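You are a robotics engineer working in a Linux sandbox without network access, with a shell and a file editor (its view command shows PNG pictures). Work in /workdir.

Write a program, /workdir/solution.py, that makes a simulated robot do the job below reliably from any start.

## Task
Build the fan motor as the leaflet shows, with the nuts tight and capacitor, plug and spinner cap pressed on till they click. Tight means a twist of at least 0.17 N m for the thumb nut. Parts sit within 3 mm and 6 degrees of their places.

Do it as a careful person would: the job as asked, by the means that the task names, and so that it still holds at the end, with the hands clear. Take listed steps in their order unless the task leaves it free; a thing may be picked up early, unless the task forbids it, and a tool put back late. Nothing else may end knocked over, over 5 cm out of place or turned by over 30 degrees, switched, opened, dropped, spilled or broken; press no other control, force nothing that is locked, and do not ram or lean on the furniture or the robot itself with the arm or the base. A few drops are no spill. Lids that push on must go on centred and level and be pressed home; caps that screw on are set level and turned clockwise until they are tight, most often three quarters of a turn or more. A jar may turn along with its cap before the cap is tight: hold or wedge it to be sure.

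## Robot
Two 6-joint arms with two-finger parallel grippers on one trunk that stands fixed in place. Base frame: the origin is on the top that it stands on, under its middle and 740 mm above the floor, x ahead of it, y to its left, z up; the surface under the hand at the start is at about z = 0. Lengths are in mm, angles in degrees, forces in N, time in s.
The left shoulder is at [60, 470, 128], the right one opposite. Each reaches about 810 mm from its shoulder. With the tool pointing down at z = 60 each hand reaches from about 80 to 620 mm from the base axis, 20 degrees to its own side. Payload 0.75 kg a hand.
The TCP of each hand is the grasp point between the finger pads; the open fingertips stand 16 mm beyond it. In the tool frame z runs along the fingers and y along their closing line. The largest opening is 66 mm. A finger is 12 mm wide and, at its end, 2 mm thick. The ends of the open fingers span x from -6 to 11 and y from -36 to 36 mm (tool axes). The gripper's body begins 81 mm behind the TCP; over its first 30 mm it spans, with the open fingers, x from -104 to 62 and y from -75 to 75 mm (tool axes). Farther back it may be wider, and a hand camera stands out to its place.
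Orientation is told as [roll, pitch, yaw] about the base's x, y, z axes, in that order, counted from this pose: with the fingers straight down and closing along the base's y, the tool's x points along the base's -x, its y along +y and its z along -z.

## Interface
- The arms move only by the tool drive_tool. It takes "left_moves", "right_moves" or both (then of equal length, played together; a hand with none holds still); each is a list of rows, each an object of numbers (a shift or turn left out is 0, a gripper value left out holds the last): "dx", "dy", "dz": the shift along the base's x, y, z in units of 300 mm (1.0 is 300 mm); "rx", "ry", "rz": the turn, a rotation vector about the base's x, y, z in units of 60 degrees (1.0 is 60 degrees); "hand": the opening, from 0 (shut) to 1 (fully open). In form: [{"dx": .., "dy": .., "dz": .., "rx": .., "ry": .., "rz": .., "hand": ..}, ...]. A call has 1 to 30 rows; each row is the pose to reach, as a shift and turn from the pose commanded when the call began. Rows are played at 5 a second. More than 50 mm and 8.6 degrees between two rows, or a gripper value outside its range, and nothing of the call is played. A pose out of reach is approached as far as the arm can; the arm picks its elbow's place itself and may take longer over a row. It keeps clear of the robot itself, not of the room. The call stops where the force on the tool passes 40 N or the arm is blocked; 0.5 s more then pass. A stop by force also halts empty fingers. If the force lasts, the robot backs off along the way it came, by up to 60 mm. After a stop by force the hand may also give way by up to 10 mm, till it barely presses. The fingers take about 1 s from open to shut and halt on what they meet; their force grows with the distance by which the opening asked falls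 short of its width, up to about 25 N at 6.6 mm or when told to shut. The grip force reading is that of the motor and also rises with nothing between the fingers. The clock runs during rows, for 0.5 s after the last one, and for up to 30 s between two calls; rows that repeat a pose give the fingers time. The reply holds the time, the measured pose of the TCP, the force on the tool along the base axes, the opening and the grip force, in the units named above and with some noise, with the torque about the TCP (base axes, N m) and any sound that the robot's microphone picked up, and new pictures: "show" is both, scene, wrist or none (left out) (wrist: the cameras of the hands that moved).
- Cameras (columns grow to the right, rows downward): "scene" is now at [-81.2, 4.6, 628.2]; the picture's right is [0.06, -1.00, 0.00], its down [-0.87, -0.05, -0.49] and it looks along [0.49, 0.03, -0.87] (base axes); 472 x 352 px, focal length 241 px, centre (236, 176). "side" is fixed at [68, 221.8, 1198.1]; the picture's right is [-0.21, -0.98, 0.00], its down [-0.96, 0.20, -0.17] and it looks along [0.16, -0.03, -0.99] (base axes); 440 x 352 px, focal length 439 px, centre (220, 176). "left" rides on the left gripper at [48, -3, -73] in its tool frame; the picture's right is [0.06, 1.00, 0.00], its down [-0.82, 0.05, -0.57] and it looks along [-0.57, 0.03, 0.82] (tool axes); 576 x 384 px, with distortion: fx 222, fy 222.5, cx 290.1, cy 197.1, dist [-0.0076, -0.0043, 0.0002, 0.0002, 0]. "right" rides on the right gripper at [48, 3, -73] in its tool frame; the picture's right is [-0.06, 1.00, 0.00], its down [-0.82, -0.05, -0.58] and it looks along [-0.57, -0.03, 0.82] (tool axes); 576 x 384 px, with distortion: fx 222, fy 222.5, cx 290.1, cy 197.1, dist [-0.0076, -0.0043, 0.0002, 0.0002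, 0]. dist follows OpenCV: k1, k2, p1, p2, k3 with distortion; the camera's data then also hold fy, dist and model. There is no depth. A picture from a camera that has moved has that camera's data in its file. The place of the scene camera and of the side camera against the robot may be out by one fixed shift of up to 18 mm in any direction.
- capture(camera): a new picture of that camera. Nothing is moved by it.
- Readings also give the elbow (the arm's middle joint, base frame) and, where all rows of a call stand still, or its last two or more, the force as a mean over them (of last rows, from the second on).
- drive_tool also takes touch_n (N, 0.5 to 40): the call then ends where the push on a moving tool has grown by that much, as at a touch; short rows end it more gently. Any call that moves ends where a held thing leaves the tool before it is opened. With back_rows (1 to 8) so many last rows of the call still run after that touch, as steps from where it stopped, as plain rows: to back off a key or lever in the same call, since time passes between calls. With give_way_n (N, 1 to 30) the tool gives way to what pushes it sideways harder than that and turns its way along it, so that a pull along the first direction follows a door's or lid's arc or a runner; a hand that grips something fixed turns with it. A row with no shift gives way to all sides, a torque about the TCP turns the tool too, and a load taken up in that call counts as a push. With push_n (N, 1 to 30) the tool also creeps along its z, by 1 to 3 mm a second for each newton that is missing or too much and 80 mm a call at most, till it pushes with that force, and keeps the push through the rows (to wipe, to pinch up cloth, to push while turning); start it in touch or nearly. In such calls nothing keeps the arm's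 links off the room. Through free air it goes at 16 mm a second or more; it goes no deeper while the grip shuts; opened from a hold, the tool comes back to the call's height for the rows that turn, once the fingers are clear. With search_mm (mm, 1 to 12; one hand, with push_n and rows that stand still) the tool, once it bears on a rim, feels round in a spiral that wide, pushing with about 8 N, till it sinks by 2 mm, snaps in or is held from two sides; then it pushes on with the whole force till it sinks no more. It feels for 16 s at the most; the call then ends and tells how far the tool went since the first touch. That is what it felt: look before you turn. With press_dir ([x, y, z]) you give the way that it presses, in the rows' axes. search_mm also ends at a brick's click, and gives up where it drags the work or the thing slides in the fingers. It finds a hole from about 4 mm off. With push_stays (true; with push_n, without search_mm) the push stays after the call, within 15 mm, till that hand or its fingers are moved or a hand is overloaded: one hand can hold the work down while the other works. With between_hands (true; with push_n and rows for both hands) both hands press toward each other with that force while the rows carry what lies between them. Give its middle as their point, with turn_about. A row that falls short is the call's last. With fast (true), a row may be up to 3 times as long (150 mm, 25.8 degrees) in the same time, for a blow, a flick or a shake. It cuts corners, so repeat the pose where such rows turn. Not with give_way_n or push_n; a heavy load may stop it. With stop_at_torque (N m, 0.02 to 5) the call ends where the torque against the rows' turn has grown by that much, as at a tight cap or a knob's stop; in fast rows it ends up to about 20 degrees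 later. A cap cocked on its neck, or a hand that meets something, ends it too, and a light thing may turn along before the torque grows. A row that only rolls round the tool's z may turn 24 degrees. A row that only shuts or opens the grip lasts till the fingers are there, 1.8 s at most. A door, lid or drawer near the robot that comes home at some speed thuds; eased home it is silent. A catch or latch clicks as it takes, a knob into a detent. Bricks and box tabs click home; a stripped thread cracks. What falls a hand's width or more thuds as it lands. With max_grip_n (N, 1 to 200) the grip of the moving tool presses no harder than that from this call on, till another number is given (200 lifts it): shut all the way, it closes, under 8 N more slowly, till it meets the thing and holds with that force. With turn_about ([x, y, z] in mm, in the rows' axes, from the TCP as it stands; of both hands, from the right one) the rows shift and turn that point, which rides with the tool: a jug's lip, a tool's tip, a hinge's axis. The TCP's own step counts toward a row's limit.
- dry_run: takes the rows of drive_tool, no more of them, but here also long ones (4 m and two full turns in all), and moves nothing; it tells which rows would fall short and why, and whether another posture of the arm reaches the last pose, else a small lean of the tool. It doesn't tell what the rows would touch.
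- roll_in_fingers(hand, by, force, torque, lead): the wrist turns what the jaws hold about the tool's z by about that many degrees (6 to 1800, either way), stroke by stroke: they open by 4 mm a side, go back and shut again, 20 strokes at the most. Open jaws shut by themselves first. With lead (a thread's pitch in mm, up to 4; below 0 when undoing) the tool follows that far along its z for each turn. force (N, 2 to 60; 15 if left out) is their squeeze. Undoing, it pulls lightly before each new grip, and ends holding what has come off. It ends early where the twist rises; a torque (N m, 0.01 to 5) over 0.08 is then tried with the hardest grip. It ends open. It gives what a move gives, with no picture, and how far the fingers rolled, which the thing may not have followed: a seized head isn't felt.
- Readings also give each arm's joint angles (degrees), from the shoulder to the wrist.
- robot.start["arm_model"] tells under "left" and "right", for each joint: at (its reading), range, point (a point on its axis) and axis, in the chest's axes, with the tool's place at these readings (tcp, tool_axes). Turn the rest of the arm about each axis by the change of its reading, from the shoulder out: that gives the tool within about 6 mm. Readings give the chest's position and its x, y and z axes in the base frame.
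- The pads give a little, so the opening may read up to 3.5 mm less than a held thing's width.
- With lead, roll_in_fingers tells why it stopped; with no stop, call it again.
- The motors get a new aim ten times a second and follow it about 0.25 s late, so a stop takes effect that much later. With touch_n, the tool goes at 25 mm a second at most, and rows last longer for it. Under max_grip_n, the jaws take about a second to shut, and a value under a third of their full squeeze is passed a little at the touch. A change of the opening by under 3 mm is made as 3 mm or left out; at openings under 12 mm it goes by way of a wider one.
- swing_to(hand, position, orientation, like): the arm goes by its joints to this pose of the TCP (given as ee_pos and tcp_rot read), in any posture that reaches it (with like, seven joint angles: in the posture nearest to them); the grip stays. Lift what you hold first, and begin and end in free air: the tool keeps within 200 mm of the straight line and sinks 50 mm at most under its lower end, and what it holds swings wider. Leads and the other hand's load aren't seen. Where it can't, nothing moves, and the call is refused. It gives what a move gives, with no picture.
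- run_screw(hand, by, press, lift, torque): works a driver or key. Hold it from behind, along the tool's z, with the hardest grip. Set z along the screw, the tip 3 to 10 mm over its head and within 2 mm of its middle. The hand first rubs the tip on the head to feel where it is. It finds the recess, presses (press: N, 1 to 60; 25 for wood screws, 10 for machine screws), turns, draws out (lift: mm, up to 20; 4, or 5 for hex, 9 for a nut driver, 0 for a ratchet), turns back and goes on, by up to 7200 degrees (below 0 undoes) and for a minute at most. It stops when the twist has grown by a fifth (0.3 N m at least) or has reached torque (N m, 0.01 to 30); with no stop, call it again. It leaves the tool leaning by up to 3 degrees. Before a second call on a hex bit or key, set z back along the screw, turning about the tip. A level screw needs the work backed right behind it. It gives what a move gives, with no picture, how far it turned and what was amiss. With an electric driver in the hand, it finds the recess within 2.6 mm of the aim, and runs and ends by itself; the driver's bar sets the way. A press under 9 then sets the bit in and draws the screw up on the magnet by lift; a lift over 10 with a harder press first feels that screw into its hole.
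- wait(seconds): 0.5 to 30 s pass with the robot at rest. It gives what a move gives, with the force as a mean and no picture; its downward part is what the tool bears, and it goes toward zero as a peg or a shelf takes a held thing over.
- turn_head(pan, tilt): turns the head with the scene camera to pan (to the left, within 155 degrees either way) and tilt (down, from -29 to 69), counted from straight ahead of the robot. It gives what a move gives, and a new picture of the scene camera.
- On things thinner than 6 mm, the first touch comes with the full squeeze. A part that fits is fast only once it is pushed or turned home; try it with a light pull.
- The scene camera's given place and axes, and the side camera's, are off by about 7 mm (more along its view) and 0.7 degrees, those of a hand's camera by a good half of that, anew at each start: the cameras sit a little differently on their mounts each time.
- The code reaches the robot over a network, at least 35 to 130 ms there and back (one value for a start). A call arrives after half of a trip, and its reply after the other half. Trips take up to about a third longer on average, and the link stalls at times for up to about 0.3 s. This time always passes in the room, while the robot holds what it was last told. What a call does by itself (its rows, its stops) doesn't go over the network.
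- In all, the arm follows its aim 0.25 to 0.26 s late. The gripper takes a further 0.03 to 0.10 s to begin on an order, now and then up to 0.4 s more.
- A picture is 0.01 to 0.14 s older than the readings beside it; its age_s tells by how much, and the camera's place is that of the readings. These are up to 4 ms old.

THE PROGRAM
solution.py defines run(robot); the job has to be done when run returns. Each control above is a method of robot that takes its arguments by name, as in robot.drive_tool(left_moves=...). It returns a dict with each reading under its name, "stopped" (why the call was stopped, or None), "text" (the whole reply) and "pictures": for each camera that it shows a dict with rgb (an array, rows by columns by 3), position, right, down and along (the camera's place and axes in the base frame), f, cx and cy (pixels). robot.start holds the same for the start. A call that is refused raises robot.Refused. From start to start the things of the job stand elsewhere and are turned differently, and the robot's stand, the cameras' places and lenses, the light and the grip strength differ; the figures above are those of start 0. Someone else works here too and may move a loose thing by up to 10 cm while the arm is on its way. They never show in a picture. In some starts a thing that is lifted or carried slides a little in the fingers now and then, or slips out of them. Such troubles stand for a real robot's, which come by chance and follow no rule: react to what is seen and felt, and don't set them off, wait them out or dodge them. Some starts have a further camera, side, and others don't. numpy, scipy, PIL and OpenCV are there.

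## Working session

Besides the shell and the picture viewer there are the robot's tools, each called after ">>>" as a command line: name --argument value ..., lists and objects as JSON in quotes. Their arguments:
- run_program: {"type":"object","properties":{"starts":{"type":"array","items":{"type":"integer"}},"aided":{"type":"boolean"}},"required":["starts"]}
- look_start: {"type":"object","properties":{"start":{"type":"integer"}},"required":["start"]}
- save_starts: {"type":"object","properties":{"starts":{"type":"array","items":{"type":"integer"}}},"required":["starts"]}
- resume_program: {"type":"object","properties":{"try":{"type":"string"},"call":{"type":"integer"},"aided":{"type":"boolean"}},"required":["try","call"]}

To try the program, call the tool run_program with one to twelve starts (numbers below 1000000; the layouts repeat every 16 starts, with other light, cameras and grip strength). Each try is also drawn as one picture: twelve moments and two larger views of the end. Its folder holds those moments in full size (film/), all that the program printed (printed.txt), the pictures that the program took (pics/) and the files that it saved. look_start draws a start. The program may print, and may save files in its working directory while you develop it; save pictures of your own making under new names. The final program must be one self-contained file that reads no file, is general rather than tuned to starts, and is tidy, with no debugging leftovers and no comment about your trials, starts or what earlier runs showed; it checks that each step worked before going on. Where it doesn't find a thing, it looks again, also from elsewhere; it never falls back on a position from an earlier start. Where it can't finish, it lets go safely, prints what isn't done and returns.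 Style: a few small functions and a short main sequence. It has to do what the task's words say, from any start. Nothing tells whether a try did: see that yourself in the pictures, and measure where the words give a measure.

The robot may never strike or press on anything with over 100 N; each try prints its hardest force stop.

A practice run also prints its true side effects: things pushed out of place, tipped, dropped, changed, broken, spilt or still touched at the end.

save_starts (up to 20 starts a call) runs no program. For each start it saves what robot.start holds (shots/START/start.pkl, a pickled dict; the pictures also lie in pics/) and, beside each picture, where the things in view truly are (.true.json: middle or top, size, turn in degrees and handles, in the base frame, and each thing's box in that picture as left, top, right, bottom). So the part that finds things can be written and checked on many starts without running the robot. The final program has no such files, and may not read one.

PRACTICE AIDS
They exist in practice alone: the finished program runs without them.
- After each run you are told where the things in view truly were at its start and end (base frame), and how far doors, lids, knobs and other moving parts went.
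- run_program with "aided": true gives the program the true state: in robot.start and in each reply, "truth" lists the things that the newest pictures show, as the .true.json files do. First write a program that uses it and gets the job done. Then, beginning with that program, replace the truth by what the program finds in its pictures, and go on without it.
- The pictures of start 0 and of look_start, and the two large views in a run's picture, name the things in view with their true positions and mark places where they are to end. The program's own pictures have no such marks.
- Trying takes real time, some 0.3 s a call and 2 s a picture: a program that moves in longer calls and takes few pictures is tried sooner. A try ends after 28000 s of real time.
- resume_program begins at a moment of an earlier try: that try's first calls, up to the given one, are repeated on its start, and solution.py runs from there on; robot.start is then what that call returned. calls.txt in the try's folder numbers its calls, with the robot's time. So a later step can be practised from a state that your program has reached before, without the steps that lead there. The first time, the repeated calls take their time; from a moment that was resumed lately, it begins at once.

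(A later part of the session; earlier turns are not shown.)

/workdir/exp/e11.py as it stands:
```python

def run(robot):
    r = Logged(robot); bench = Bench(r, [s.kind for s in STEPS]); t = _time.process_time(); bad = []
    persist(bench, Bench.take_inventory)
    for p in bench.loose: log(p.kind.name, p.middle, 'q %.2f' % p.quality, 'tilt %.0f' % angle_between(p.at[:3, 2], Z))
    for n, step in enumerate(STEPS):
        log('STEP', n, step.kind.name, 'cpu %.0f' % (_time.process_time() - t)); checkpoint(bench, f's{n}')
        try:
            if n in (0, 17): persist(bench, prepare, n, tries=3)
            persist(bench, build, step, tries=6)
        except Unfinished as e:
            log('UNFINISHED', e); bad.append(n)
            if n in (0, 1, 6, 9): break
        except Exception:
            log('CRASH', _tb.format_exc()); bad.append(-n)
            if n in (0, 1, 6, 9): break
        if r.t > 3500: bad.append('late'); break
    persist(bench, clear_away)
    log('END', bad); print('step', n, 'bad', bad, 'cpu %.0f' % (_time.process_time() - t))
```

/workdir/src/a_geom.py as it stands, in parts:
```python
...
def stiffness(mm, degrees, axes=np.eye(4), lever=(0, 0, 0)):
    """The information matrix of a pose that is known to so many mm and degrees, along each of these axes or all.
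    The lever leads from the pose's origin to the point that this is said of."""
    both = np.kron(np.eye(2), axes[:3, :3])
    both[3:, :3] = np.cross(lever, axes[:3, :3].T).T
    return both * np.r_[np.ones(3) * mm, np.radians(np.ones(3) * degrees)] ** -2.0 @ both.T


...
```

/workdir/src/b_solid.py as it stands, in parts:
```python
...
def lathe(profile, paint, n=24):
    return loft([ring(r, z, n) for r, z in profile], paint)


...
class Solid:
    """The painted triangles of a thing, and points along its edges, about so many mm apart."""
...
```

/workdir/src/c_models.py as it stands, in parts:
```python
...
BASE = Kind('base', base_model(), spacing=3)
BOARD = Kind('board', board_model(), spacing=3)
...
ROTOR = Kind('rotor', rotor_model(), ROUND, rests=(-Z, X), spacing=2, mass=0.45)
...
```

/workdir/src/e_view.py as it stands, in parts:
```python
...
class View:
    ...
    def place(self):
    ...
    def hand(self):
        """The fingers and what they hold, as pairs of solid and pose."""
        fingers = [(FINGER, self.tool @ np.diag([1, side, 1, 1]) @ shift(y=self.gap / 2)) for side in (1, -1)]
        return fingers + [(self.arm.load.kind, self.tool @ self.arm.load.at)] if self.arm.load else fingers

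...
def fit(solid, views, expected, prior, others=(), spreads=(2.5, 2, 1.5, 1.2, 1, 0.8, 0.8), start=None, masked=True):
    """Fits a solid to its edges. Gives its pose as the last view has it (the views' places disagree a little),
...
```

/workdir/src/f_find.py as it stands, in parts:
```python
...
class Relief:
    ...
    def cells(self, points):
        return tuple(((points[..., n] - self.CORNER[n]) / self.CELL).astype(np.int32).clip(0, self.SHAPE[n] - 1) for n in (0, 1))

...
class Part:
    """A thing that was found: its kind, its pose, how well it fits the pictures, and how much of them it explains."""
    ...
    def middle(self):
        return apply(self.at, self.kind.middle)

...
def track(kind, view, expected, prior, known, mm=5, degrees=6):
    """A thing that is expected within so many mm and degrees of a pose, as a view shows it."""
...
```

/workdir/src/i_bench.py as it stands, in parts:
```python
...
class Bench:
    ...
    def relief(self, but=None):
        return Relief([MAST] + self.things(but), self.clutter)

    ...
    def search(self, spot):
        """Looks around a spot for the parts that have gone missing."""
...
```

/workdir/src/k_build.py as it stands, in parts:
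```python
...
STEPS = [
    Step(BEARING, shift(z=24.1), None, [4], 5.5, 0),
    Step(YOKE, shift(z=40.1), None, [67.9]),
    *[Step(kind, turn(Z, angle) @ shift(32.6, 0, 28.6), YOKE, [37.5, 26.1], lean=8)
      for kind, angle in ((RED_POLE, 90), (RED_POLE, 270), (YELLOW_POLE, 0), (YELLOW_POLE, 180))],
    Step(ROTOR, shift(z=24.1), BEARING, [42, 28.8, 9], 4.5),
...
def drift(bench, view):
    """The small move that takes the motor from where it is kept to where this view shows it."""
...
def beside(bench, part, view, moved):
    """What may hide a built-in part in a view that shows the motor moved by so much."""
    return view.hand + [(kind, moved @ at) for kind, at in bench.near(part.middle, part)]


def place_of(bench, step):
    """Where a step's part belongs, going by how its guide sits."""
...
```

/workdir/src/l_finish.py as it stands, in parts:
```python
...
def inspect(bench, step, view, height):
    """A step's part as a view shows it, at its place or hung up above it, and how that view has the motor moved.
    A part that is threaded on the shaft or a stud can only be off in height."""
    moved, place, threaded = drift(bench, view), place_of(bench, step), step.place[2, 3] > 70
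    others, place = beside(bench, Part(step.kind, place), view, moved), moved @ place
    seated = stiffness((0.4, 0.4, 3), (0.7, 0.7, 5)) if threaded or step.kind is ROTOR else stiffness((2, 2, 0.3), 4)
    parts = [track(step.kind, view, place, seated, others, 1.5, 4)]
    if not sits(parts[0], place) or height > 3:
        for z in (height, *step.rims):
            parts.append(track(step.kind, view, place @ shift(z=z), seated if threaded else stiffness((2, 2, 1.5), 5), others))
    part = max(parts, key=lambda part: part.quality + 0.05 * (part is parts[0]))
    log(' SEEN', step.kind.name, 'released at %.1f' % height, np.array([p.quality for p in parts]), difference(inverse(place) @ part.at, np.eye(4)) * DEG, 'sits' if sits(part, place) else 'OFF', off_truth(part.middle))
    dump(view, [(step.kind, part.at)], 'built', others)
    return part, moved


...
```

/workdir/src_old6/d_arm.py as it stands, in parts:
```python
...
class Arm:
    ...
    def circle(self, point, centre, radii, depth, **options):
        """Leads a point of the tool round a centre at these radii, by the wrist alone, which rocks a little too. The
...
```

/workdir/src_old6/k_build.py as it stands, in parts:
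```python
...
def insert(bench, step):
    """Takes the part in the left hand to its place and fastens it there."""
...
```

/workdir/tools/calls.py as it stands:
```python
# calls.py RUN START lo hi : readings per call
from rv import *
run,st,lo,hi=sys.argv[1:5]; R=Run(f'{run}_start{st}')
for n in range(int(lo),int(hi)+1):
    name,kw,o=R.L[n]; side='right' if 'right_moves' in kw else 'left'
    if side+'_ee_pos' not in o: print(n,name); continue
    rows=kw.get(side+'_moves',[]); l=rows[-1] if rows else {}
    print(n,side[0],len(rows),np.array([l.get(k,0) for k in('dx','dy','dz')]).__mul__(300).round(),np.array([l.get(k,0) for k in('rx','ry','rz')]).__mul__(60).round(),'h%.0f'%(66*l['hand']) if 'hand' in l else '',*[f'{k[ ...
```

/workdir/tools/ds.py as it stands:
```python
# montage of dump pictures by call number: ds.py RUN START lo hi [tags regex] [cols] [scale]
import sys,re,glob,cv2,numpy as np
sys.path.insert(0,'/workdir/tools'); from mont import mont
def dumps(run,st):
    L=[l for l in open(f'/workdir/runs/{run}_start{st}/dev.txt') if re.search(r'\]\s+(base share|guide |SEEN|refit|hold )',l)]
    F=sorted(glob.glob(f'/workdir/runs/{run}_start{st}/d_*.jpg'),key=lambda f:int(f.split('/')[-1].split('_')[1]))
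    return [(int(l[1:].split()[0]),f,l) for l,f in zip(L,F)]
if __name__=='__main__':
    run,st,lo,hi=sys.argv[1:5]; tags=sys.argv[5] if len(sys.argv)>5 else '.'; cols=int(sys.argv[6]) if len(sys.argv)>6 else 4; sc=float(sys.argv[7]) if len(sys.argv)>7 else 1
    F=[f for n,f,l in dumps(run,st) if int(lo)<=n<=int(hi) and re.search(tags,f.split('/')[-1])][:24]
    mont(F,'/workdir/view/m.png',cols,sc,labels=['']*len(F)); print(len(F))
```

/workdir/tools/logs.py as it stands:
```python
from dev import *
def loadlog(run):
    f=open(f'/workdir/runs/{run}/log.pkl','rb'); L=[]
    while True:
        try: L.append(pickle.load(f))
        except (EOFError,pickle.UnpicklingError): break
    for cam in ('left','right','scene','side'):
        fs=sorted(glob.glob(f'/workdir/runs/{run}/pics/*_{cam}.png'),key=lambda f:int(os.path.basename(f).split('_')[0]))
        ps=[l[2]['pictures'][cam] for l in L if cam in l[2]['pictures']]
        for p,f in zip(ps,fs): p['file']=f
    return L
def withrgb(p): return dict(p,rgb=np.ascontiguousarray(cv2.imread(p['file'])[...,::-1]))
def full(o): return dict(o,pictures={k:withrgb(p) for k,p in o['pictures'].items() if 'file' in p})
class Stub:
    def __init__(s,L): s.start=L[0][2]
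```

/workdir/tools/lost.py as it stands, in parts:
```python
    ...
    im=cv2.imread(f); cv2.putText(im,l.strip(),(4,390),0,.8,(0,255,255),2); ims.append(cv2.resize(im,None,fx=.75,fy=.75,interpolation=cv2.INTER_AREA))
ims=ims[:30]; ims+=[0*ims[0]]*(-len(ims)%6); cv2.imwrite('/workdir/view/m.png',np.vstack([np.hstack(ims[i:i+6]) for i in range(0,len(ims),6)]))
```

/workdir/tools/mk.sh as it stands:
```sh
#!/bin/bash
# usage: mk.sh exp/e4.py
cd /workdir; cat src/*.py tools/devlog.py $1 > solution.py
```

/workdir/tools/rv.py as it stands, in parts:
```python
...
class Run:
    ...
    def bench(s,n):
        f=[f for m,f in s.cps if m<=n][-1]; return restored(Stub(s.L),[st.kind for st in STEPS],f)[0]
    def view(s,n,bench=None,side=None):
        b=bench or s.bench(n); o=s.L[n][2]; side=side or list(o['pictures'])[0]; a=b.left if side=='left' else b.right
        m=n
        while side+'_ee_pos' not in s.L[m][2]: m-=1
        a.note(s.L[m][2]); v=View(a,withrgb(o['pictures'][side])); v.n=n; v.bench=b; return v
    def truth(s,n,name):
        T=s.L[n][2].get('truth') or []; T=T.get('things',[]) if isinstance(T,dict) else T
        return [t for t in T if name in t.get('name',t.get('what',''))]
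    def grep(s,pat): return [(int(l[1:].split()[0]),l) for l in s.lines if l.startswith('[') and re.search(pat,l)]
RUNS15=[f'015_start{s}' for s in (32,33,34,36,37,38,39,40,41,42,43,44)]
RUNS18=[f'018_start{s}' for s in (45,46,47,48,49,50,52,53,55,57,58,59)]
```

```bash
cd /workdir; python3 tools/calls.py 018 49 866 870 | cut -c1-170;  python3 tools/calls.py 018 49 977 980 | cut -c1-170; awk '/slipped out of the fingers \[143/{f=1} f' runs/018_start49/dev.txt | head -30 | cut -c1-200; python3 - <<'E'
import sys; sys.path.insert(0,'tools')
from rv import *
R=Run('018_start49'); b=R.bench(800)
print(b.fixed[BASE][:3,3],b.fixed[BOARD][:3,3],[(p.kind.name,p.middle.round()) for p in b.loose+b.leaflets])
for n in range(800,1100):
    t=R.truth(n,'plug')
    if t: print(n,t); break
E
```

```text
866 r 19 [  81.   33. -167.] [ 0.  1. 10.] h66 -> [318.8, -372.3, 98.1] [ 1.  3. 25.] F [0. 1. 2.] T 0.0 gap 65.9   
867 r 22 [-6. -7.  7.] [ -3.  -1. -91.] h66 -> [312.3, -378.9, 97.6] [ -3.   1. -65.] F [4. 1. 0.] T 0.02 gap 65.9   
868 r 14 [-4. -4. -0.] [ -2.   0. -60.] h66 -> [308.6, -383.3, 98.1] [  -2.   -2. -125.] F [ 3.  2. -1.] T -0.02 gap 65.9   
869 r 13 [-41. -87.  -2.] [ -0.   1. -30.] h66 -> [286.7, -438.7, 101.6] [  -3.    1. -141.] F [-1. -1.  2.] T 0.11 gap 65.9 the force on the tool passed its limit  
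870 r 3 [ 3. -0. 39.] [ 0. -2. -0.]  -> [289.0, -438.8, 132.5] [  -2.    1. -142.] F [ 0. -1. -3.] T 0.04 gap 65.9   
977 r 14 [-4. -4. -0.] [ -2.   0. -60.] h66 -> [305.8, -385.2, 97.8] [  -2.   -2. -126.] F [3. 0. 1.] T 0.02 gap 65.9   
978 r 18 [-40. -84.  -7.] [ -1.   2. -30.] h66 -> [266.5, -470.4, 100.9] [  -2.   -2. -156.] F [-8. -1. 18.] T -0.32 gap 65.3   
979 r 18 [ 95. -10.  -1.] [0. 0. 1.] h66 -> [281.3, -472.3, 151.4] [  -4.   -5. -158.] F [ 4. -2.  2.] T -0.07 gap 65.9 the force on the tool passed its limit  
980 r 3 [ 1. -0. 39.] [-0. -2.  0.]  -> [282.0, -472.0, 184.2] [  -3.   -4. -158.] F [-0.  1. -2.] T 0.0 gap 62.6   
[822 2020s] MISHAP the plug slipped out of the fingers [143.94 160.34 162.92]
[825 2030s]   spot [72.   28.34] capacitor q 0.54 ev 41 [43. -3. 20.] t49; bearing q 0.50 ev -8 [32.  2. 12.] t134;
[825 2030s]   spot [60.   46.34] capacitor q 0.64 ev 49 [35. 10. 11.] t82;
[825 2030s]   spot [261.    55.34]
[825 2030s]   spot [261.   211.34]
[825 2030s]   spot [84.   10.34]
[825 2030s]   spot [33.   70.34]
[825 2030s]   spot [243.   157.34]
[834 2073s]   spot [72.   28.34] capacitor q 0.49 ev 78 [49.  8. 15.] t0;
[834 2073s]   spot [273.   151.34]
[834 2073s]   spot [255.    61.34]
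[834 2073s]   spot [249.   205.34]
[834 2073s]   spot [270.   112.34]
[834 2073s]   spot [279.   175.34]
[834 2073s]   spot [30.   70.34]
[834 2073s]  fitting 0.8441782710848261 0.0 24.0 0.4
[869 2227s]    STOP stopped in row 12 (right hand): the force on the tool passed its limit at 52 N (the readings are from after the stop); the commanded pose is now the measured one
[870 2228s] MISHAP the hand met something on its way None
[870 2228s]  fitting 0.8472076663829775 0.0 24.0 0.4
[908 2388s]   spot [ 333. -390.] capacitor q 0.54 ev 74 [ 331. -386.   19.] t90;
[908 2388s]   spot [ 282. -477.] capacitor q 0.52 ev 95 [ 294. -479.    8.] t90; capacitor q 0.58 ev 92 [ 300. -471.   15.] t1;
[908 2388s]   spot [ 312. -390.] capacitor q 0.54 ev 73 [ 331. -386.   19.] t90;
[908 2388s]   spot [ 375. -474.] capacitor q 0.60 ev 111 [ 354. -471.   15.] t180; capacitor q 0.55 ev 99 [ 353. -471.   14.] t176;
[908 2388s]   spot [ 30. 543.]
[908 2388s]   spot [ 186. -462.] capacitor q 0.51 ev 78 [ 165. -460.   17.] t172; capacitor q 0.52 ev 73 [ 163. -465.   15.] t180;
[908 2388s]   spot [342. 204.] bearing q 0.49 ev 26 [324. 205.  37.] t83;
[908 2388s] INVENTORY 4 missing ['plug']
[943 2548s]   spot [ 333. -390.] capacitor q 0.52 ev 67 [ 330. -386.   19.] t91;
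[943 2548s]   spot [ 282. -477.] capacitor q 0.51 ev 90 [ 307. -478.    9.] t85; capacitor q 0.51 ev 88 [ 295. -479.    8.] t90;
[943 2548s]   spot [ 312. -390.] capacitor q 0.52 ev 66 [ 330. -386.   19.] t91;
[323.43 133.59   0.  ] [ 326.22 -132.94    0.  ] [('impeller', array([341., 511.,  17.])), ('plug', array([141.,  60.,   5.])), ('capacitor', array([ 393., -300.,    8.])), ('spinner cap', array([ 298., -243.,   23.])), ('drive collar', array([339.,  21.,   5.])), ('leaflet', array([589., 127., 144.])), ('leaflet', array([ 585., -544.,  144.]))]
```

View /workdir/runs/018_start49/film.png

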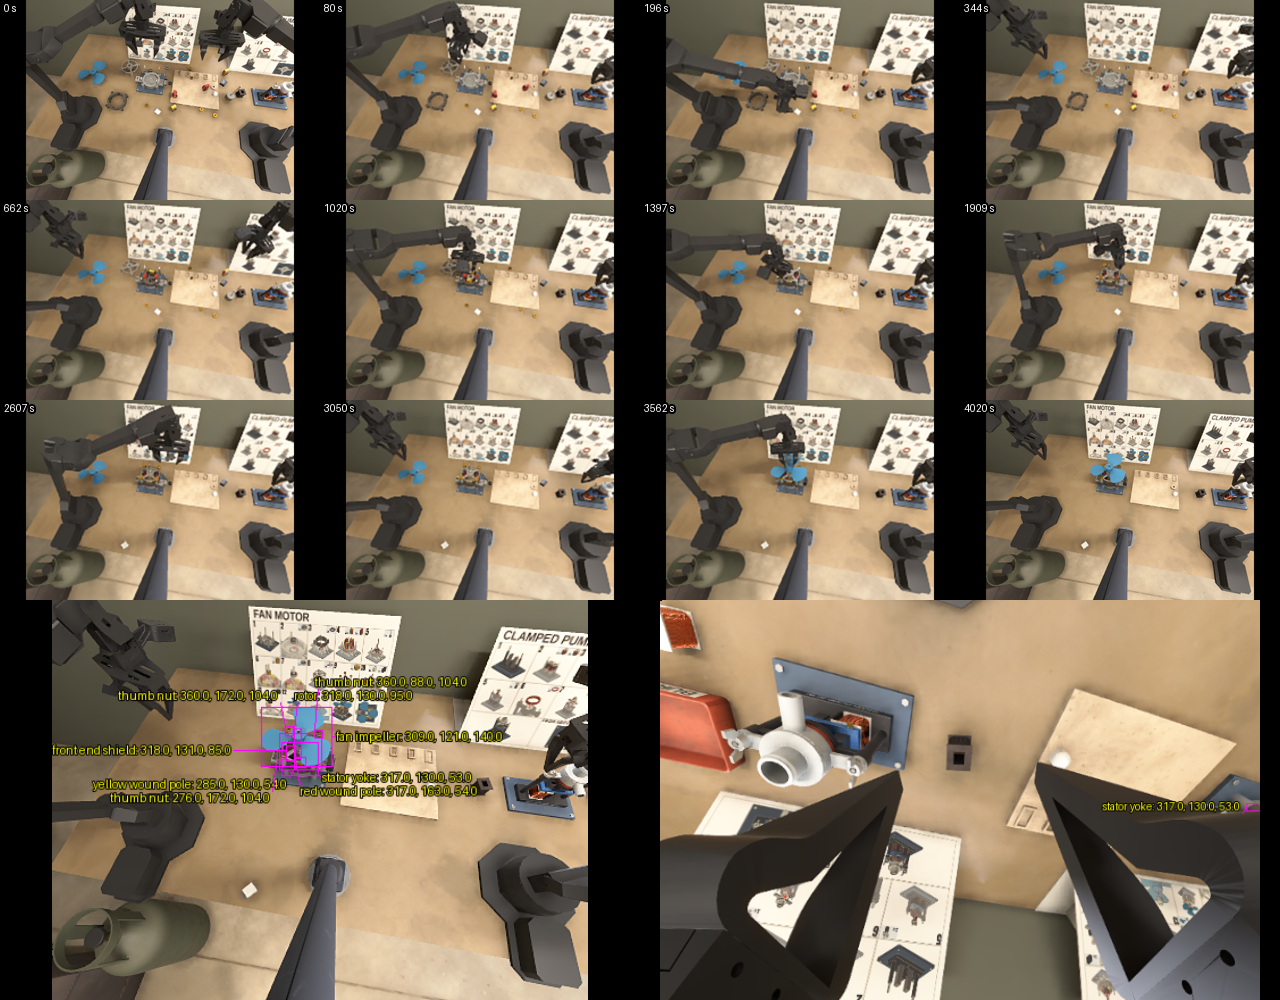

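```bash
cd /workdir; python3 - <<'E'
import sys; sys.path.insert(0,'tools')
from rv import *
ims=[]
for st,n in ((49,0),(49,1100),(46,0),(58,0),(47,0),(52,0)):
    R=Run(f'018_start{st}'); b=R.bench(max(n,R.cps[0][0])); h=b.relief().heights
    im=cv2.applyColorMap(np.uint8(h.clip(0,250)),cv2.COLORMAP_JET)
    for m,l in R.grep('met something'):
        o=R.L[m-1][2]; side='right' if 'right_moves' in R.L[m-1][1] else 'left'; p=np.array(o[side+'_ee_pos']); c=b.relief().cells(p); print(st,m,side,p,o[side+'_tcp_rot'],o['stopped'][:90])
        cv2.circle(im,(int(c[1]),int(c[0])),8,(255,255,255),2)
    im=np.ascontiguousarray(im[::-1,::-1][100:]); cv2.putText(im,f'{st} {n}',(10,30),0,1,(255,255,255),2); ims.append(cv2.resize(im,None,fx=.55,fy=.55))
cv2.imwrite('view/m.png',np.vstack([np.hstack(ims[:3]),np.hstack(ims[3:])]))
E
```

```text
49 870 right [ 286.7 -438.7  101.6] [-3.0, 1.0, -141.3] stopped in row 12 (right hand): the force on the tool passed its limit at 52 N (the readin
49 980 right [ 281.3 -472.3  151.4] [-3.5, -5.4, -158.3] stopped in row 10 (right hand): the force on the tool passed its limit at 61 N (the readin
49 870 right [ 286.7 -438.7  101.6] [-3.0, 1.0, -141.3] stopped in row 12 (right hand): the force on the tool passed its limit at 52 N (the readin
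49 980 right [ 281.3 -472.3  151.4] [-3.5, -5.4, -158.3] stopped in row 10 (right hand): the force on the tool passed its limit at 61 N (the readin
46 459 left [399.6 107.9 163.6] [10.2, -15.7, -27.6] stopped in row 15 (left hand): the arm was blocked (hand on something outside); the comman
58 625 left [261.6 197.3 123.4] [1.9, 2.3, -20.6] stopped in row 5 (left hand): the held thing left the tool; the commanded pose is now the 
58 1000 left [278.5  88.5 167. ] [4.4, 4.1, -27.2] stopped in row 4 (left hand): the held thing left the tool; the commanded pose is now the 
58 1896 left [233.7 172.3 161.2] [1.3, 2.0, 90.2] stopped in row 8 (left hand): the force on the tool passed its limit at 44 N (the readings
47 341 left [467.  -38.4 138.5] [-1.3, -28.3, -57.6] stopped in row 8 (left hand): the arm was blocked; the commanded pose is now the measured 
47 343 left [459.6 -42.4 134.4] [-1.5, -26.3, -57.5] stopped in row 8 (left hand): the arm was blocked; the commanded pose is now the measured 
47 345 left [455.4 -34.7 135.9] [-1.7, -22.0, -57.2] stopped in row 5 (left hand): the arm was blocked; the commanded pose is now the measured 
47 348 left [441.5 -22.6 130. ] [-1.9, -20.4, -58.0] stopped in row 4 (left hand): the arm was blocked; the commanded pose is now the measured 
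```

View /workdir/view/m.png

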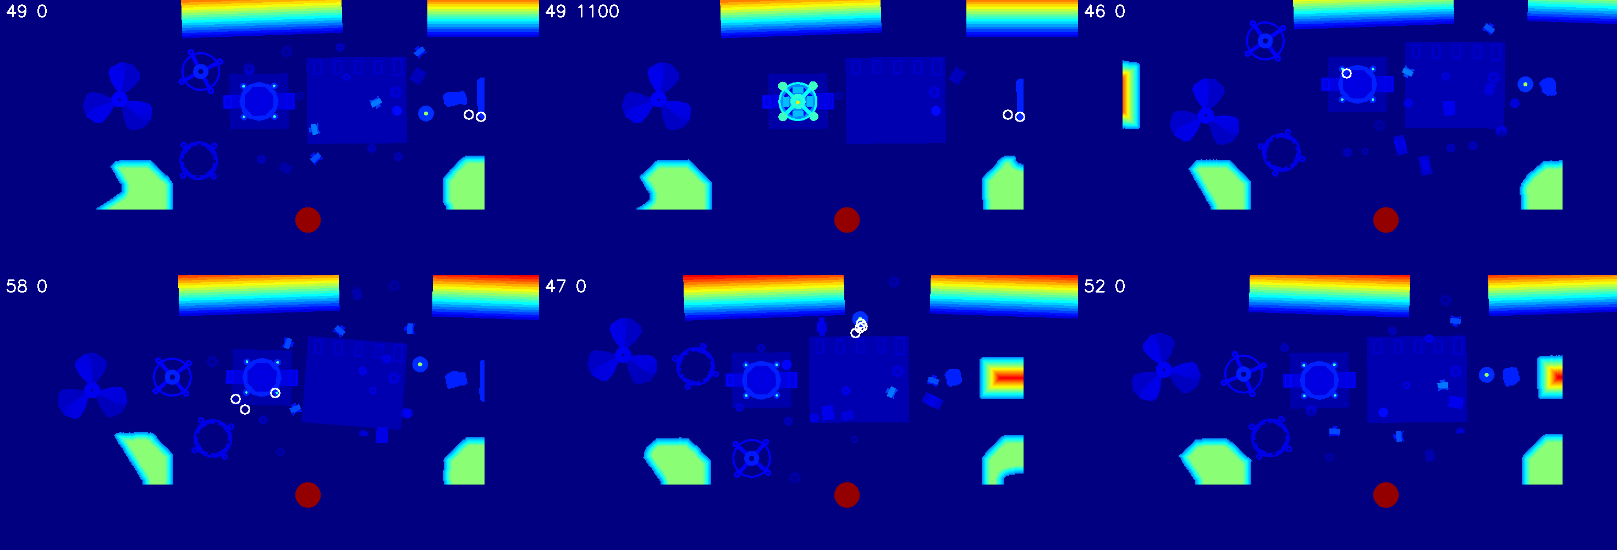

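```bash
cd /workdir; sh() { awk -v lo=$2 -v hi=$3 '{n=substr($1,2)+0} n>=lo && n<=hi' runs/018_start$1/dev.txt | grep -v -E "trim off|base share|fitting|plans|over rim|spot" | cut -c1-${4:-165}; }; sh 46 432 470; python3 tools/calls.py 018 46 456 459 | cut -c1-150; echo; sh 58 618 632; python3 tools/calls.py 018 58 623 626 | cut -c1-150; echo; sh 58 1885 1898
```

```text
[458 1285s]    STOP stopped in row 15 (left hand): the arm was blocked (hand on something outside); the commanded pose is now the measured one
[459 1286s] MISHAP the hand met something on its way None
456 l 22 [ 9. -3.  5.] [-4. -4. 90.] h66 -> [382.2, 146.2, 141.1] [  2.   3. -91.] F [-3.  2. -0.] T -0.01 gap 65.5   
457 l 20 [8. 0. 0.] [-4. -3. 90.] h66 -> [390.1, 146.7, 143.0] [ 3. -2. -1.] F [-4.  2. -0.] T -0.03 gap 65.5   
458 l 15 [ -57. -104.   71.] [ -6. -21. -31.] h66 -> [399.6, 107.9, 163.6] [ 10. -16. -28.] F [-2.  6. -1.] T -0.24 gap 64.9 the arm was blocked (hand
459 l 3 [-1.  1. 55.] [-2. -2.  0.]  -> [399.3, 103.1, 203.2] [  9. -17. -27.] F [ 1. -0. -2.] T -0.03 gap 65.5   

[623 1482s]    gripped [ 0.98 -1.03  0.72] gap 22.0 force 27.9 [-0.04, -0.08, 0.02] [-2.4, 3.9, 0.2]
[623 1482s] MISHAP a move was refused (the rows must be a list of 1 to 30 entries) None
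[623 1482s]  plan thumb nut [ 338.33 -149.48   18.33] move right cost 4.1 lean 0 width 23 tool tilt 0
[624 1488s]    STOP stopped in row 5 (left hand): the held thing left the tool; the commanded pose is now the measured one
[625 1489s] MISHAP the hand met something on its way None
[625 1489s]  plan thumb nut [ 338.33 -149.48   18.33] move right cost 4.1 lean 0 width 23 tool tilt 0
[629 1506s]    refit thumb nut q 0.89 [0.59 0.59] [ 0.58 -0.06  0.72 -0.03  0.01 -1.18]
[631 1509s]    at grip [-0.23 -0.66 -0.47  0.19  0.13 -0.22] push 2.2
[632 1510s]    gripped gap 21.7 (width 23.0) force 28.4
623 l 2 [0 0 0] [0 0 0] h0 -> [279.8, 176.7, 123.7] [  2.   3. -20.] F [-2.  4.  0.] T 0.02 gap 22.0   
624 l 22 [-53. 237. 121.] [-2.  0.  0.]  -> [261.6, 197.3, 123.4] [  2.   2. -21.] F [-0.  0.  1.] T 0.0 gap 0.0 the held thing left the tool; the com
625 l 3 [ 1. -2. 45.] [-2. -1. -0.]  -> [263.4, 195.0, 158.2] [  1.   2. -21.] F [-0. -2. -3.] T 0.0 gap 0.0   
626 l 22 [-24. 229.  91.] [-1.  2.  1.]  -> [242.8, 421.5, 261.2] [ -1.   2. -20.] F [ 3. -1.  2.] T 0.02 gap 0.0   

[1885 3811s]    at grip [-0.32 -0.46  0.12  0.53  0.47  0.14] push -0.3
[1886 3813s]    gripped gap 40.0 (width 40.6) force 28.2
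[1887 3815s]    STOP stopped in row 6 (left hand): the held thing left the tool; the commanded pose is now the measured one
[1887 3815s] MISHAP the impeller slipped out of the fingers [315.75 136.07 177.05]
[1895 3849s]    STOP stopped in row 8 (left hand): the force on the tool passed its limit at 44 N (the readings are from after the stop); the commanded pose is now t
[1896 3851s] MISHAP the hand met something on its way None
```

```bash
cd /workdir; for s in 45 46 48 49 50 52 53 55 57 58 59; do grep -E "PECK rotor|SEEN rotor|TAMPED" runs/018_start$s/dev.txt | awk '/rotor/{r=NR} NR<=r+1' | head -4 | sed -E 's/ +/ /g; s/\[([0-9]+) [0-9]+s\]/\1/; s/released at//' | cut -c1-130 | tr '\n' '|'; echo; done; cat tools/u7.py | head -40; python3 - <<'E'
import sys; sys.path.insert(0,'tools')
from rv import *
R=Run('018_start48'); print(R.truth(5,'rotor'), R.truth(380,'rotor'))
E
```

```text
311 PECK rotor (0, 0) height 3.5 IN|313 SEEN rotor  3.5 [0.69 0.66 0.42 0.45 0.58] [-0.44 0.43 -3.63 -0.24 -0.18 0. ] OFF TRUE [-1.1 -0.4 3.4] tilt 0|322 TAMPED 2.6|324 SEEN rotor  2.6 [0.72 0.7 0.47 0.49 0.6 ] [-0.55 0.27 -3.35 -0.15 -0.24 0.38] OFF TRUE [-0.7 -1. 2.8] tilt 0|
384 PECK rotor (0, 0) height -1.0 IN|386 SEEN rotor  -0.7 [0.66 0.66 0.36 0.38 0.54] [ 0.88 -0.32 -2.5 0.06 0.47 0.15] OFF TRUE [-2.8 2.3 1.8] tilt 0|396 TAMPED -6.5|398 SEEN rotor  -6.5 [0.66 0.65 0.37 0.42 0.6 ] [ 0.63 -0.02 -3.12 0.07 0.83 -1.13] OFF TRUE [-3.3 2.9 2.6] tilt 0|
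287 PECK rotor (0, 0) height 2.5 IN|289 SEEN rotor  2.5 [0.7 0.68 0.37 0.5 0.6 ] [ 0.05 -0.8 -4.04 0.28 0.1 -1.44] OFF TRUE [-2.7 3.4 4. ] tilt 0|297 TAMPED 1.5|299 SEEN rotor  1.5 [0.73 0.7 0.39 0.47 0.59] [-0.04 -0.66 -4. 0.36 0.17 -0.56] OFF TRUE [-2.8 3.1 3.8] tilt 0|
300 PECK rotor (0, 0) height 3.1 IN|302 SEEN rotor  3.1 [0.67 0.64 0.37 0.41 0.52] [ 0.33 -0.58 -3.91 -0.02 0.02 -0.18] OFF TRUE [-5.8 -2.6 3.6] tilt 0|309 TAMPED 0.5|311 SEEN rotor  0.5 [0.68 0.65 0.38 0.44 0.6 ] [ 0.24 -0.63 -3.88 0.12 0.18 0.18] OFF TRUE [-6.1 -2.5 3.7] tilt 0|
145 TAMPED 0.3|339 PECK rotor (0, 0) height 3.8 IN|341 SEEN rotor  4.1 [0.65 0.62 0.36 0.42 0.53] [ 0.13 -0.73 -3.25 0.48 0.73 0.82] OFF TRUE [0.9 2.1 2.8] tilt 0|351 TAMPED 0.4|
267 PECK rotor (0, 0) height 2.3 IN|269 SEEN rotor  2.5 [0.69 0.69 0.42 0.5 0.55] [ 0.13 -0.09 -3.66 0.28 0.78 0.31] OFF TRUE [ 4.4 -1.5 3. ] tilt 0|277 TAMPED 0.2|279 SEEN rotor  0.2 [0.7 0.67 0.45 0.48 0.58] [ 0.24 -0.26 -4.07 0.13 0.58 1.07] OFF TRUE [ 4.6 -1.5 3.9] tilt 0|
352 PECK rotor (0, 0) height 2.2 IN|354 SEEN rotor  2.7 [0.65] [ 0.42 -0.73 -2.38 0.24 0.68 -0.36] sits TRUE [-2.6 1.7 1.7] tilt 0|361 TAMPED 0.8|363 SEEN rotor  0.8 [0.65 0.66 0.42 0.44 0.58] [ 0.61 -0.66 -3.04 0.22 0.48 -0.3 ] OFF TRUE [-1.2 1.4 2.4] tilt 0|
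365 PECK rotor (0, 0) height 1.4 IN|367 SEEN rotor  1.5 [0.68 0.67 0.41 0.41 0.59] [ 0.57 0.01 -2.78 0.19 0.72 -0.16] OFF TRUE [ 1.9 -1.2 2.5] tilt 0|375 TAMPED 1.0|377 SEEN rotor  1.0 [0.7 0.68 0.43 0.44 0.58] [ 0.65 -0.1 -3.02 0.04 0.49 -0.15] OFF TRUE [ 2.1 -1.3 2.7] tilt 0|
321 PECK rotor (0, 0) height 3.5 IN|323 SEEN rotor  4.1 [0.69 0.62 0.42 0.51 0.59] [-1.04 0.16 -4.72 -0.01 -0.65 -0.18] OFF TRUE [0. 1.6 4. ] tilt 0|330 TAMPED -0.1|332 SEEN rotor  -0.1 [0.71 0.7 0.44 0.47 0.62] [-0.95 0.19 -4.95 -0.13 -0.75 0.91] OFF TRUE [-0.2 1.3 4.3] tilt 0|
331 PECK rotor (0, 0) height -0.5 IN|333 SEEN rotor  -0.7 [0.75 0.76 0.38 0.47 0.71] [-0.05 -0.07 -2.53 -0.22 0.34 -0.58] OFF TRUE [-2.9 3.6 2.3] tilt 0|341 TAMPED 1.2|343 SEEN rotor  1.2 [0.77 0.76 0.41 0.46 0.7 ] [-0.06 0.1 -2.86 -0.06 0.2 -0.02] OFF TRUE [-2.6 3.6 2.6] tilt 0|
345 PECK rotor (0, 0) height 4.1 IN|347 SEEN rotor  4.1 [0.72 0.67 0.43 0.53 0.63] [ 0.3 -0.92 -5. 0.35 0.4 -0.19] OFF TRUE [-7.6 -2.6 4.7] tilt 0|356 TAMPED -0.3|358 SEEN rotor  -0.3 [0.75 0.74 0.41 0.53 0.67] [ 0.47 -1.01 -5.18 0.25 0.44 -0.5 ] OFF TRUE [-7.8 -2.3 5. ] tilt 0|
from rv import *
C=[]
for run in RUNS18:
    R=Run(run); S=R.grep('SEEN impeller')
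    if not S: continue
    n=S[0][0]; b=R.bench(n); v=R.view(n,b); moved=drift(b,v); place=moved@place_of(b,STEPS[17]); b.loose=[p for p in b.loose if p.kind is not IMPELLER]
    best=max((track(IMPELLER,v,place@shift(z=3)@turn(Z,a),stiffness((.4,.4,3),(.7,.7,5)),[],1.5,6) for a in range(0,120,12)),key=lambda p:p.quality)
    C.append((v,best.at,place[2,3]))
    n=R.grep('refit impeller')[0][0]; b=R.bench(n); v=R.view(n,b); p=[p for p in b.loose if p.kind is IMPELLER][0]
    best=track(IMPELLER,v,p.at,stiffness(4,3),[]); C.append((v,best.at,0))
def model(p):
    r,h,mid=p[:3]; half=p[3:].reshape(5,3)
    edge = np.r_[half * [1, -1, -1], half[::-1]] + mid * Z
    spine = edge * [0.99, 0, 0] + mid * Z
    return Solid(tube(4.1, r, 0, h, 'blue', 32) + placed(loft([spine - Z, edge - Z, edge + Z, spine + Z], 'blue'), *[turn(Z, a) for a in (0, 120, 240)]),3)
half = np.array([(18.7, 10.4, 8), (41.3, 30, 9), (65.5, 43, 9), (79.7, 39, 6.5), (97.3, 15.3, 2.3)])
def ev(p,free=False):
    K=model(p); F=[]
    for v,at,z in C:
        e=at.copy(); flipped=at[2,2]<0; e[2,3]=z+(26 if flipped else 0)
        F.append(fit(K,[v],e,stiffness((2,2,4 if free else .1),(.5,.5,4)),v.hand[:2])); F[-1]=(F[-1].share,F[-1].at[2,3]-e[2,3])
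    return np.array(F)
for s in (1,1.02,1.03,1.04,1.05):
    p=np.r_[20.3*s,26,13,(half*s).ravel()]; F=ev(p,True); print(s,F[::2].mean(0),F[1::2].mean(0),ev(p)[:,0].mean())
pickle.dump([(at,z) for v,at,z in C],open('/tmp/imp.pkl','wb'))
p=np.r_[21,26,13,(half*1.03).ravel()]; best=ev(p)[:,0].mean()
import time; t=time.time()
for step in (1.2,.6,.4):
    for i in range(len(p)):
        if i in (1,2): continue
        for d in (step,-step):
            ok=False
            while True:
                q=p.copy(); q[i]+=d*(.4 if i==0 else 1); s=ev(q)[:,0].mean()
                if s<=best: break
                p,best,ok=q,s,True
            if ok: break
    print(step,best,p.round(1),time.time()-t,flush=True)
    if time.time()-t>300: break
F=ev(p,True); print(F[::2].mean(0),F[1::2].mean(0),F[:,1].round(1))
[{'name': 'rotor', 'centre': [487.0, -215.0, 71.0], 'size': [42.0, 42.0, 142.0], 'yaw': 118.0, 'tilt': 0, 'foot_top_z': [0.0, 142.0]}] [{'name': 'rotor', 'centre': [318.0, 130.0, 95.0], 'size': [42.0, 42.0, 142.0], 'yaw': -167.0, 'tilt': 0, 'foot_top_z': [25.0, 166.0]}]
```

```bash
cd /workdir; cat > tools/u8.py <<'E'
from rv import *
import time
C=[]
for run in RUNS18:
    R=Run(run); S=R.grep('SEEN rotor')
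    if not S: continue
    n=S[0][0]; b=R.bench(n); v=R.view(n,b); moved=drift(b,v); place=moved@place_of(b,STEPS[6]); b.loose=[p for p in b.loose if p.kind is not ROTOR]
    others=beside(b,Part(ROTOR,place),v,moved)
    best=track(ROTOR,v,place,stiffness((.4,.4,3),(.7,.7,5)),others,1.5,4); at=best.at.copy(); at[2,3]=place[2,3]
    C.append((v,at,others,1))
    n=R.grep('refit rotor')[0][0]; b=R.bench(n); v=R.view(n,b); p=[p for p in b.loose if p.kind is ROTOR][0]
    best=track(ROTOR,v,p.at,stiffness((3,3,.5),(.5,.5,5)),[]); C.append((v,best.at,v.hand[:2],0)); print(run,round(best.quality,2),best.at[:3,2].round(1))
def model(p):
    r,r2,z0,z1,z2,s1,zs,s2,top=p
    body = [(s1, z0), (r, z0), (r, 16), (r, z1), (r2, z1), (r2, z2), (s1, z2)]
    shaft = [(s1, zs), (s2, zs), (s2, top-1), (s2-.3, top-.4), (s2-1, top), (0, top)]
    return Solid(lathe([(0, 0), (s1, 0), *body, *shaft], ['steel'] * 4 + ['iron'] * 2 + ['grey'] * 2 + ['steel'] * 6),2)
def ev(p,free=False):
    K=model(p); F=[]
    for v,at,o,seated in C:
        f=fit(K,[v],at,stiffness((1,1,3 if free else .1),(.7,.7,4)),o); F.append((f.share,f.at[2,3]-at[2,3]))
    return np.array(F)
p=np.array([20.8,19.8,13.2,42,45,4.9,92.6,4,142]); F=ev(p,True); print(F[::2].T.round(2),F[1::2].T.round(2)); best=ev(p)[:,0].mean(); print(best); t=time.time()
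for step in (1,.5):
    for i,sc in enumerate((.4,.5,1,1,1,.2,2,.2,0)):
        for d in (step*sc,-step*sc) if sc else ():
            ok=False
            while True:
                q=p.copy(); q[i]+=d; s=ev(q)[:,0].mean()
                if s<=best or q[1]>=q[0]-.05: break
                p,best,ok=q,s,True
            if ok: break
    print(step,best,p.round(2),time.time()-t,flush=True)
F=ev(p,True); print(F[::2].T.round(2),F[1::2].T.round(2))
E
bash tools/mk.sh exp/e11.py; time python3 tools/u8.py 2>&1 | grep -v "base share"; python3 tools/ds.py 018 48 280 300 "built|hold|refit" 4
```

```text
018_start45 0.72 [-0. -0.  1.]
018_start46 0.73 [ 0. -0.  1.]
018_start48 0.66 [-0.  0.  1.]
018_start49 0.78 [0. 0. 1.]
018_start50 0.76 [-0. -0.  1.]
018_start52 0.77 [0. 0. 1.]
018_start53 0.61 [ 0. -0.  1.]
018_start55 0.62 [-1.  -0.1  0. ]
018_start57 0.77 [0. 0. 1.]
018_start58 0.81 [0. 0. 1.]
018_start59 0.74 [-1.  -0.1  0. ]
[[ 0.44  0.43  0.45  0.43  0.43  0.44  0.42  0.45  0.45  0.51  0.44]
 [-4.28 -3.1  -4.55 -4.34 -3.62 -4.14 -3.3  -3.31 -5.63 -2.57 -5.82]] [[ 0.47  0.49  0.44  0.52  0.54  0.5   0.38  0.45  0.5   0.52  0.47]
 [-3.57 -4.1  -2.89 -3.52 -4.86 -1.75 -2.54  0.95 -0.13 -1.88  0.34]]
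0.4303759090727295
1 0.4691102417183164 [ 20.   19.3  12.2  43.   46.    4.9  92.6   4.  142. ] 13.160081148147583
0.5 0.4872884885333361 [ 19.4  19.3  13.2  43.5  46.5   5.   93.6   4.  142. ] 28.853073596954346
[[ 0.5   0.44  0.45  0.46  0.45  0.47  0.44  0.45  0.5   0.54  0.52]
 [ 0.43 -0.32 -1.02 -0.75 -0.52 -0.95 -0.66  0.52 -1.44  1.25 -2.39]] [[ 0.52  0.53  0.46  0.53  0.61  0.54  0.39  0.42  0.52  0.57  0.49]
 [-0.26 -0.21  1.65 -0.12 -0.1   1.76  0.57  0.25  2.73  1.73 -1.12]]
2
real	0m38.448s
user	0m37.999s
sys	0m0.400s
```

View /workdir/view/m.png

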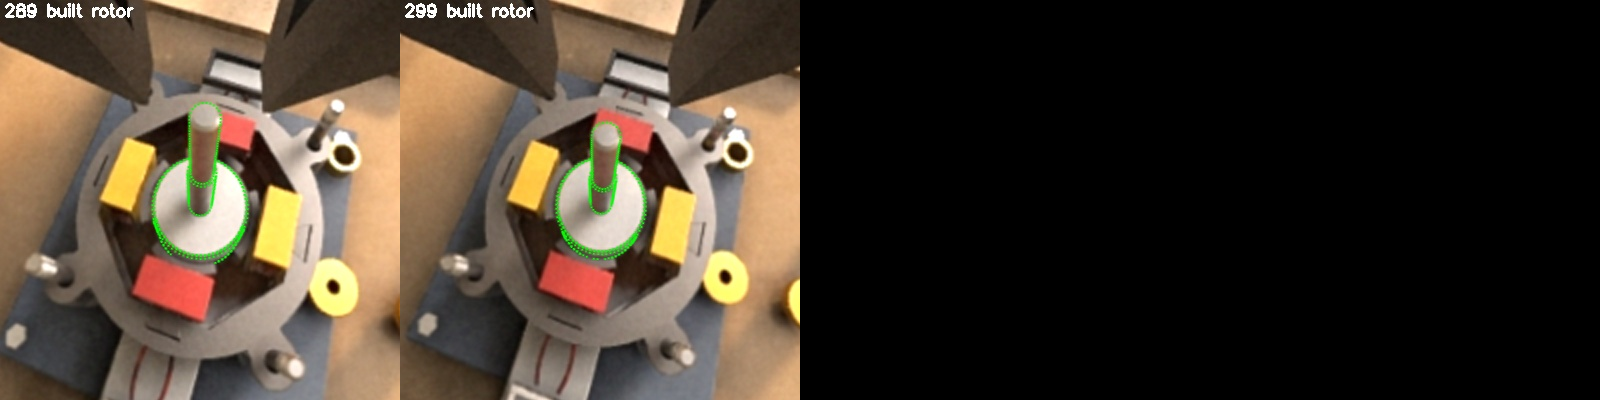

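```bash
cd /workdir; python3 - <<'E' 2>&1 | grep -v -E "base share|^018"
import sys; sys.path.insert(0,'tools')
src=open('tools/u8.py').read().split("p=np.array([20.8")[0]
src=src.replace("body = [(s1, z0), (r, z0), (r, 16), (r, z1)","body = [(s1, z0), (r2, z0), (r2, z0+3), (r, z0+3), (r, z1)").replace("['steel'] * 4 + ['iron'] * 2","['steel'] * 4 + ['iron'] * 3")
exec(src)
for p in ([20.8,19.3,13,43,46,5,92.6,4,142],[20.8,19.0,13,43,46,5,92.6,4,142],[20.5,19.1,13,43,46,5,92.6,4,142],[20.8,19.0,13,42,46,5,92.6,4,142]):
    F=ev(np.array(p),True); print(p,ev(np.array(p))[:,0].mean().round(3),F[::2,1].round(1),F[1::2,1].round(1))
E
```

```text
[20.8, 19.3, 13, 43, 46, 5, 92.6, 4, 142] 0.457 [-1.3 -1.  -1.  -1.8 -1.  -1.4 -1.3 -0.7 -2.4  0.2 -1.2] [ 0.1 -1.  -3.2  0.1 -2.   1.3 -0.6  0.1  3.1  1.3 -0.4]
[20.8, 19.0, 13, 43, 46, 5, 92.6, 4, 142] 0.438 [0.6 0.7 1.5 0.4 1.1 0.5 0.2 1.5 0.1 2.3 1.4] [ 2.6  1.6 -1.8  2.7  0.3  3.8  1.   1.1  5.4  4.1 -0.5]
[20.5, 19.1, 13, 43, 46, 5, 92.6, 4, 142] 0.457 [ 0.2  0.4 -0.3 -0.2  0.6  0.2  0.1  1.  -1.   1.6 -0.3] [ 1.1  0.5 -1.6  1.5 -0.4  2.6  0.7  0.6  4.   2.9 -0.2]
[20.8, 19.0, 13, 42, 46, 5, 92.6, 4, 142] 0.445 [0.8 0.9 1.6 0.5 1.2 0.6 0.5 1.5 0.1 2.5 1.2] [ 2.2  1.6 -2.1  2.6  0.2  3.8  1.1  1.7  5.2  4.  -0.4]
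```

```bash
cd /workdir; python3 - <<'E'
import re,glob,collections,numpy as np
np.set_printoptions(precision=2,suppress=True,linewidth=220)
S=collections.defaultdict(list); F=collections.defaultdict(list); H=collections.defaultdict(list)
for d in sorted(glob.glob('runs/018_start*')):
    for l in open(d+'/dev.txt'):
        m=re.search(r'\[(\d+) .*SEEN (.*) released at (\S+) \[(.*?)\] \[(.*?)\] (\w+)',l)
        if m: S[m[2]].append((max(map(float,m[4].split())),m[6],d[-2:],m[1],np.array(m[5].split(),float)))
        m=re.search(r'\[(\d+) .*refit (.*) q (\S+) ',l)
        if m: F[m[2]].append(float(m[3]))
for k,v in S.items():
    q=np.array([x[0] for x in v]); ok=np.array([x[4] for x in v if x[1]=='sits'] or [np.zeros(6)])
    print(k,len(v),'q',np.percentile(q,[0,10,50]),'z',np.percentile(ok[:,2],[0,50,100]),'xy',np.hypot(*ok[:,:2].T).max().round(1),'tilt',np.hypot(*ok[:,3:5].T).max().round(1),'OFF:' ,[(x[2],x[3],x[0],x[4][:5].round(1).tolist()) for x in v if x[1]=='OFF' and k not in('rotor','impeller','thumb nut')][:9], 'refit',np.percentile(F[k],[0,10,50]))
v=S['thumb nut']; print([(x[2],x[3],x[0],x[4][:3].round(1).tolist()) for x in v if x[0]<.6 or x[4][2]>8 or x[4][2]<-2])
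E
```

```text
bearing 22 q [0.62 0.65 0.78] z [-0.77 -0.19  0.97] xy 1.0 tilt 2.4 OFF: [] refit [0.72 0.89 0.98]
stator yoke 12 q [0.47 0.6  0.69] z [0.   0.12 0.55] xy 0.9 tilt 0.3 OFF: [] refit [0.54 0.59 0.65]
red pole 25 q [0.5  0.56 0.67] z [-0.27 -0.16 -0.03] xy 1.4 tilt 2.6 OFF: [('50', '135', 0.54, [-2.5, 2.4, -0.1, 1.8, 1.6]), ('50', '147', 0.65, [-0.2, 2.4, -0.0, 2.0, -0.2])] refit [0.55 0.61 0.69]
yellow pole 24 q [0.62 0.64 0.69] z [-0.17 -0.1   0.15] xy 1.1 tilt 2.8 OFF: [] refit [-0.36  0.62  0.77]
rotor 22 q [0.65 0.66 0.69] z [-2.38 -2.38 -2.38] xy 0.8 tilt 0.7 OFF: [] refit [0.01 0.52 0.68]
spacer 14 q [0.58 0.58 0.67] z [-2.47 -1.32  0.68] xy 0.4 tilt 0.7 OFF: [('55', '402', 0.66, [0.2, 0.1, -2.7, 0.0, -0.0]), ('58', '388', 0.63, [0.2, -0.2, -3.0, 0.2, 0.0]), ('58', '398', 0.58, [0.0, -0.1, -2.8, 0.0, 0.1]), ('58', '407', 0.69, [-0.0, -0.0, -2.7, 0.0, 0.0])] refit [0.58 0.66 0.81]
end shield 10 q [0.72 0.75 0.77] z [-0.39 -0.07  0.44] xy 1.0 tilt 0.6 OFF: [] refit [-0.01  0.83  0.86]
thumb nut 87 q [0.68 0.86 0.97] z [-2.   -0.41  1.18] xy 1.0 tilt 0.8 OFF: [] refit [-0.32  0.75  0.93]
plug 9 q [1.04 1.05 1.07] z [-0.03  0.13  0.24] xy 1.2 tilt 2.2 OFF: [] refit [0.37 0.73 1.11]
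capacitor 16 q [0.51 0.54 0.71] z [-0.12  0.15  0.4 ] xy 2.0 tilt 4.3 OFF: [('48', '823', 0.8, [-0.2, 2.2, 0.2, 4.9, 0.8]), ('49', '1144', 0.75, [-0.4, 2.0, 0.2, 3.5, 1.0]), ('55', '1030', 0.71, [-0.2, 2.2, 0.0, 4.1, 1.2]), ('57', '1257', 0.84, [0.4, -2.2, 0.0, 1.0, 0.2]), ('57', '1270', 0.66, [1.4, -1.5, -0.1, 3.4, 2.6]), ('57', '1534', 0.58, [3.5, -1.6, 0.1, 3.3, 2.7]), ('57', '1549', 0.79, [-0.3, -3.1, 0.2, 2.7, -1.9])] refit [0.44 0.54 0.79]
drive collar 10 q [0.7  0.72 0.76] z [-0.58  0.77  1.95] xy 0.8 tilt 0.6 OFF: [] refit [0.57 0.73 0.85]
impeller 230 q [0.77 0.82 0.89] z [0. 0. 0.] xy 0.0 tilt 0.0 OFF: [] refit [0.78 0.81 0.89]
spinner cap 4 q [0.98 0.99 1.04] z [0.18 0.29 0.36] xy 0.5 tilt 0.5 OFF: [] refit [0.26 0.6  0.94]
[]
```

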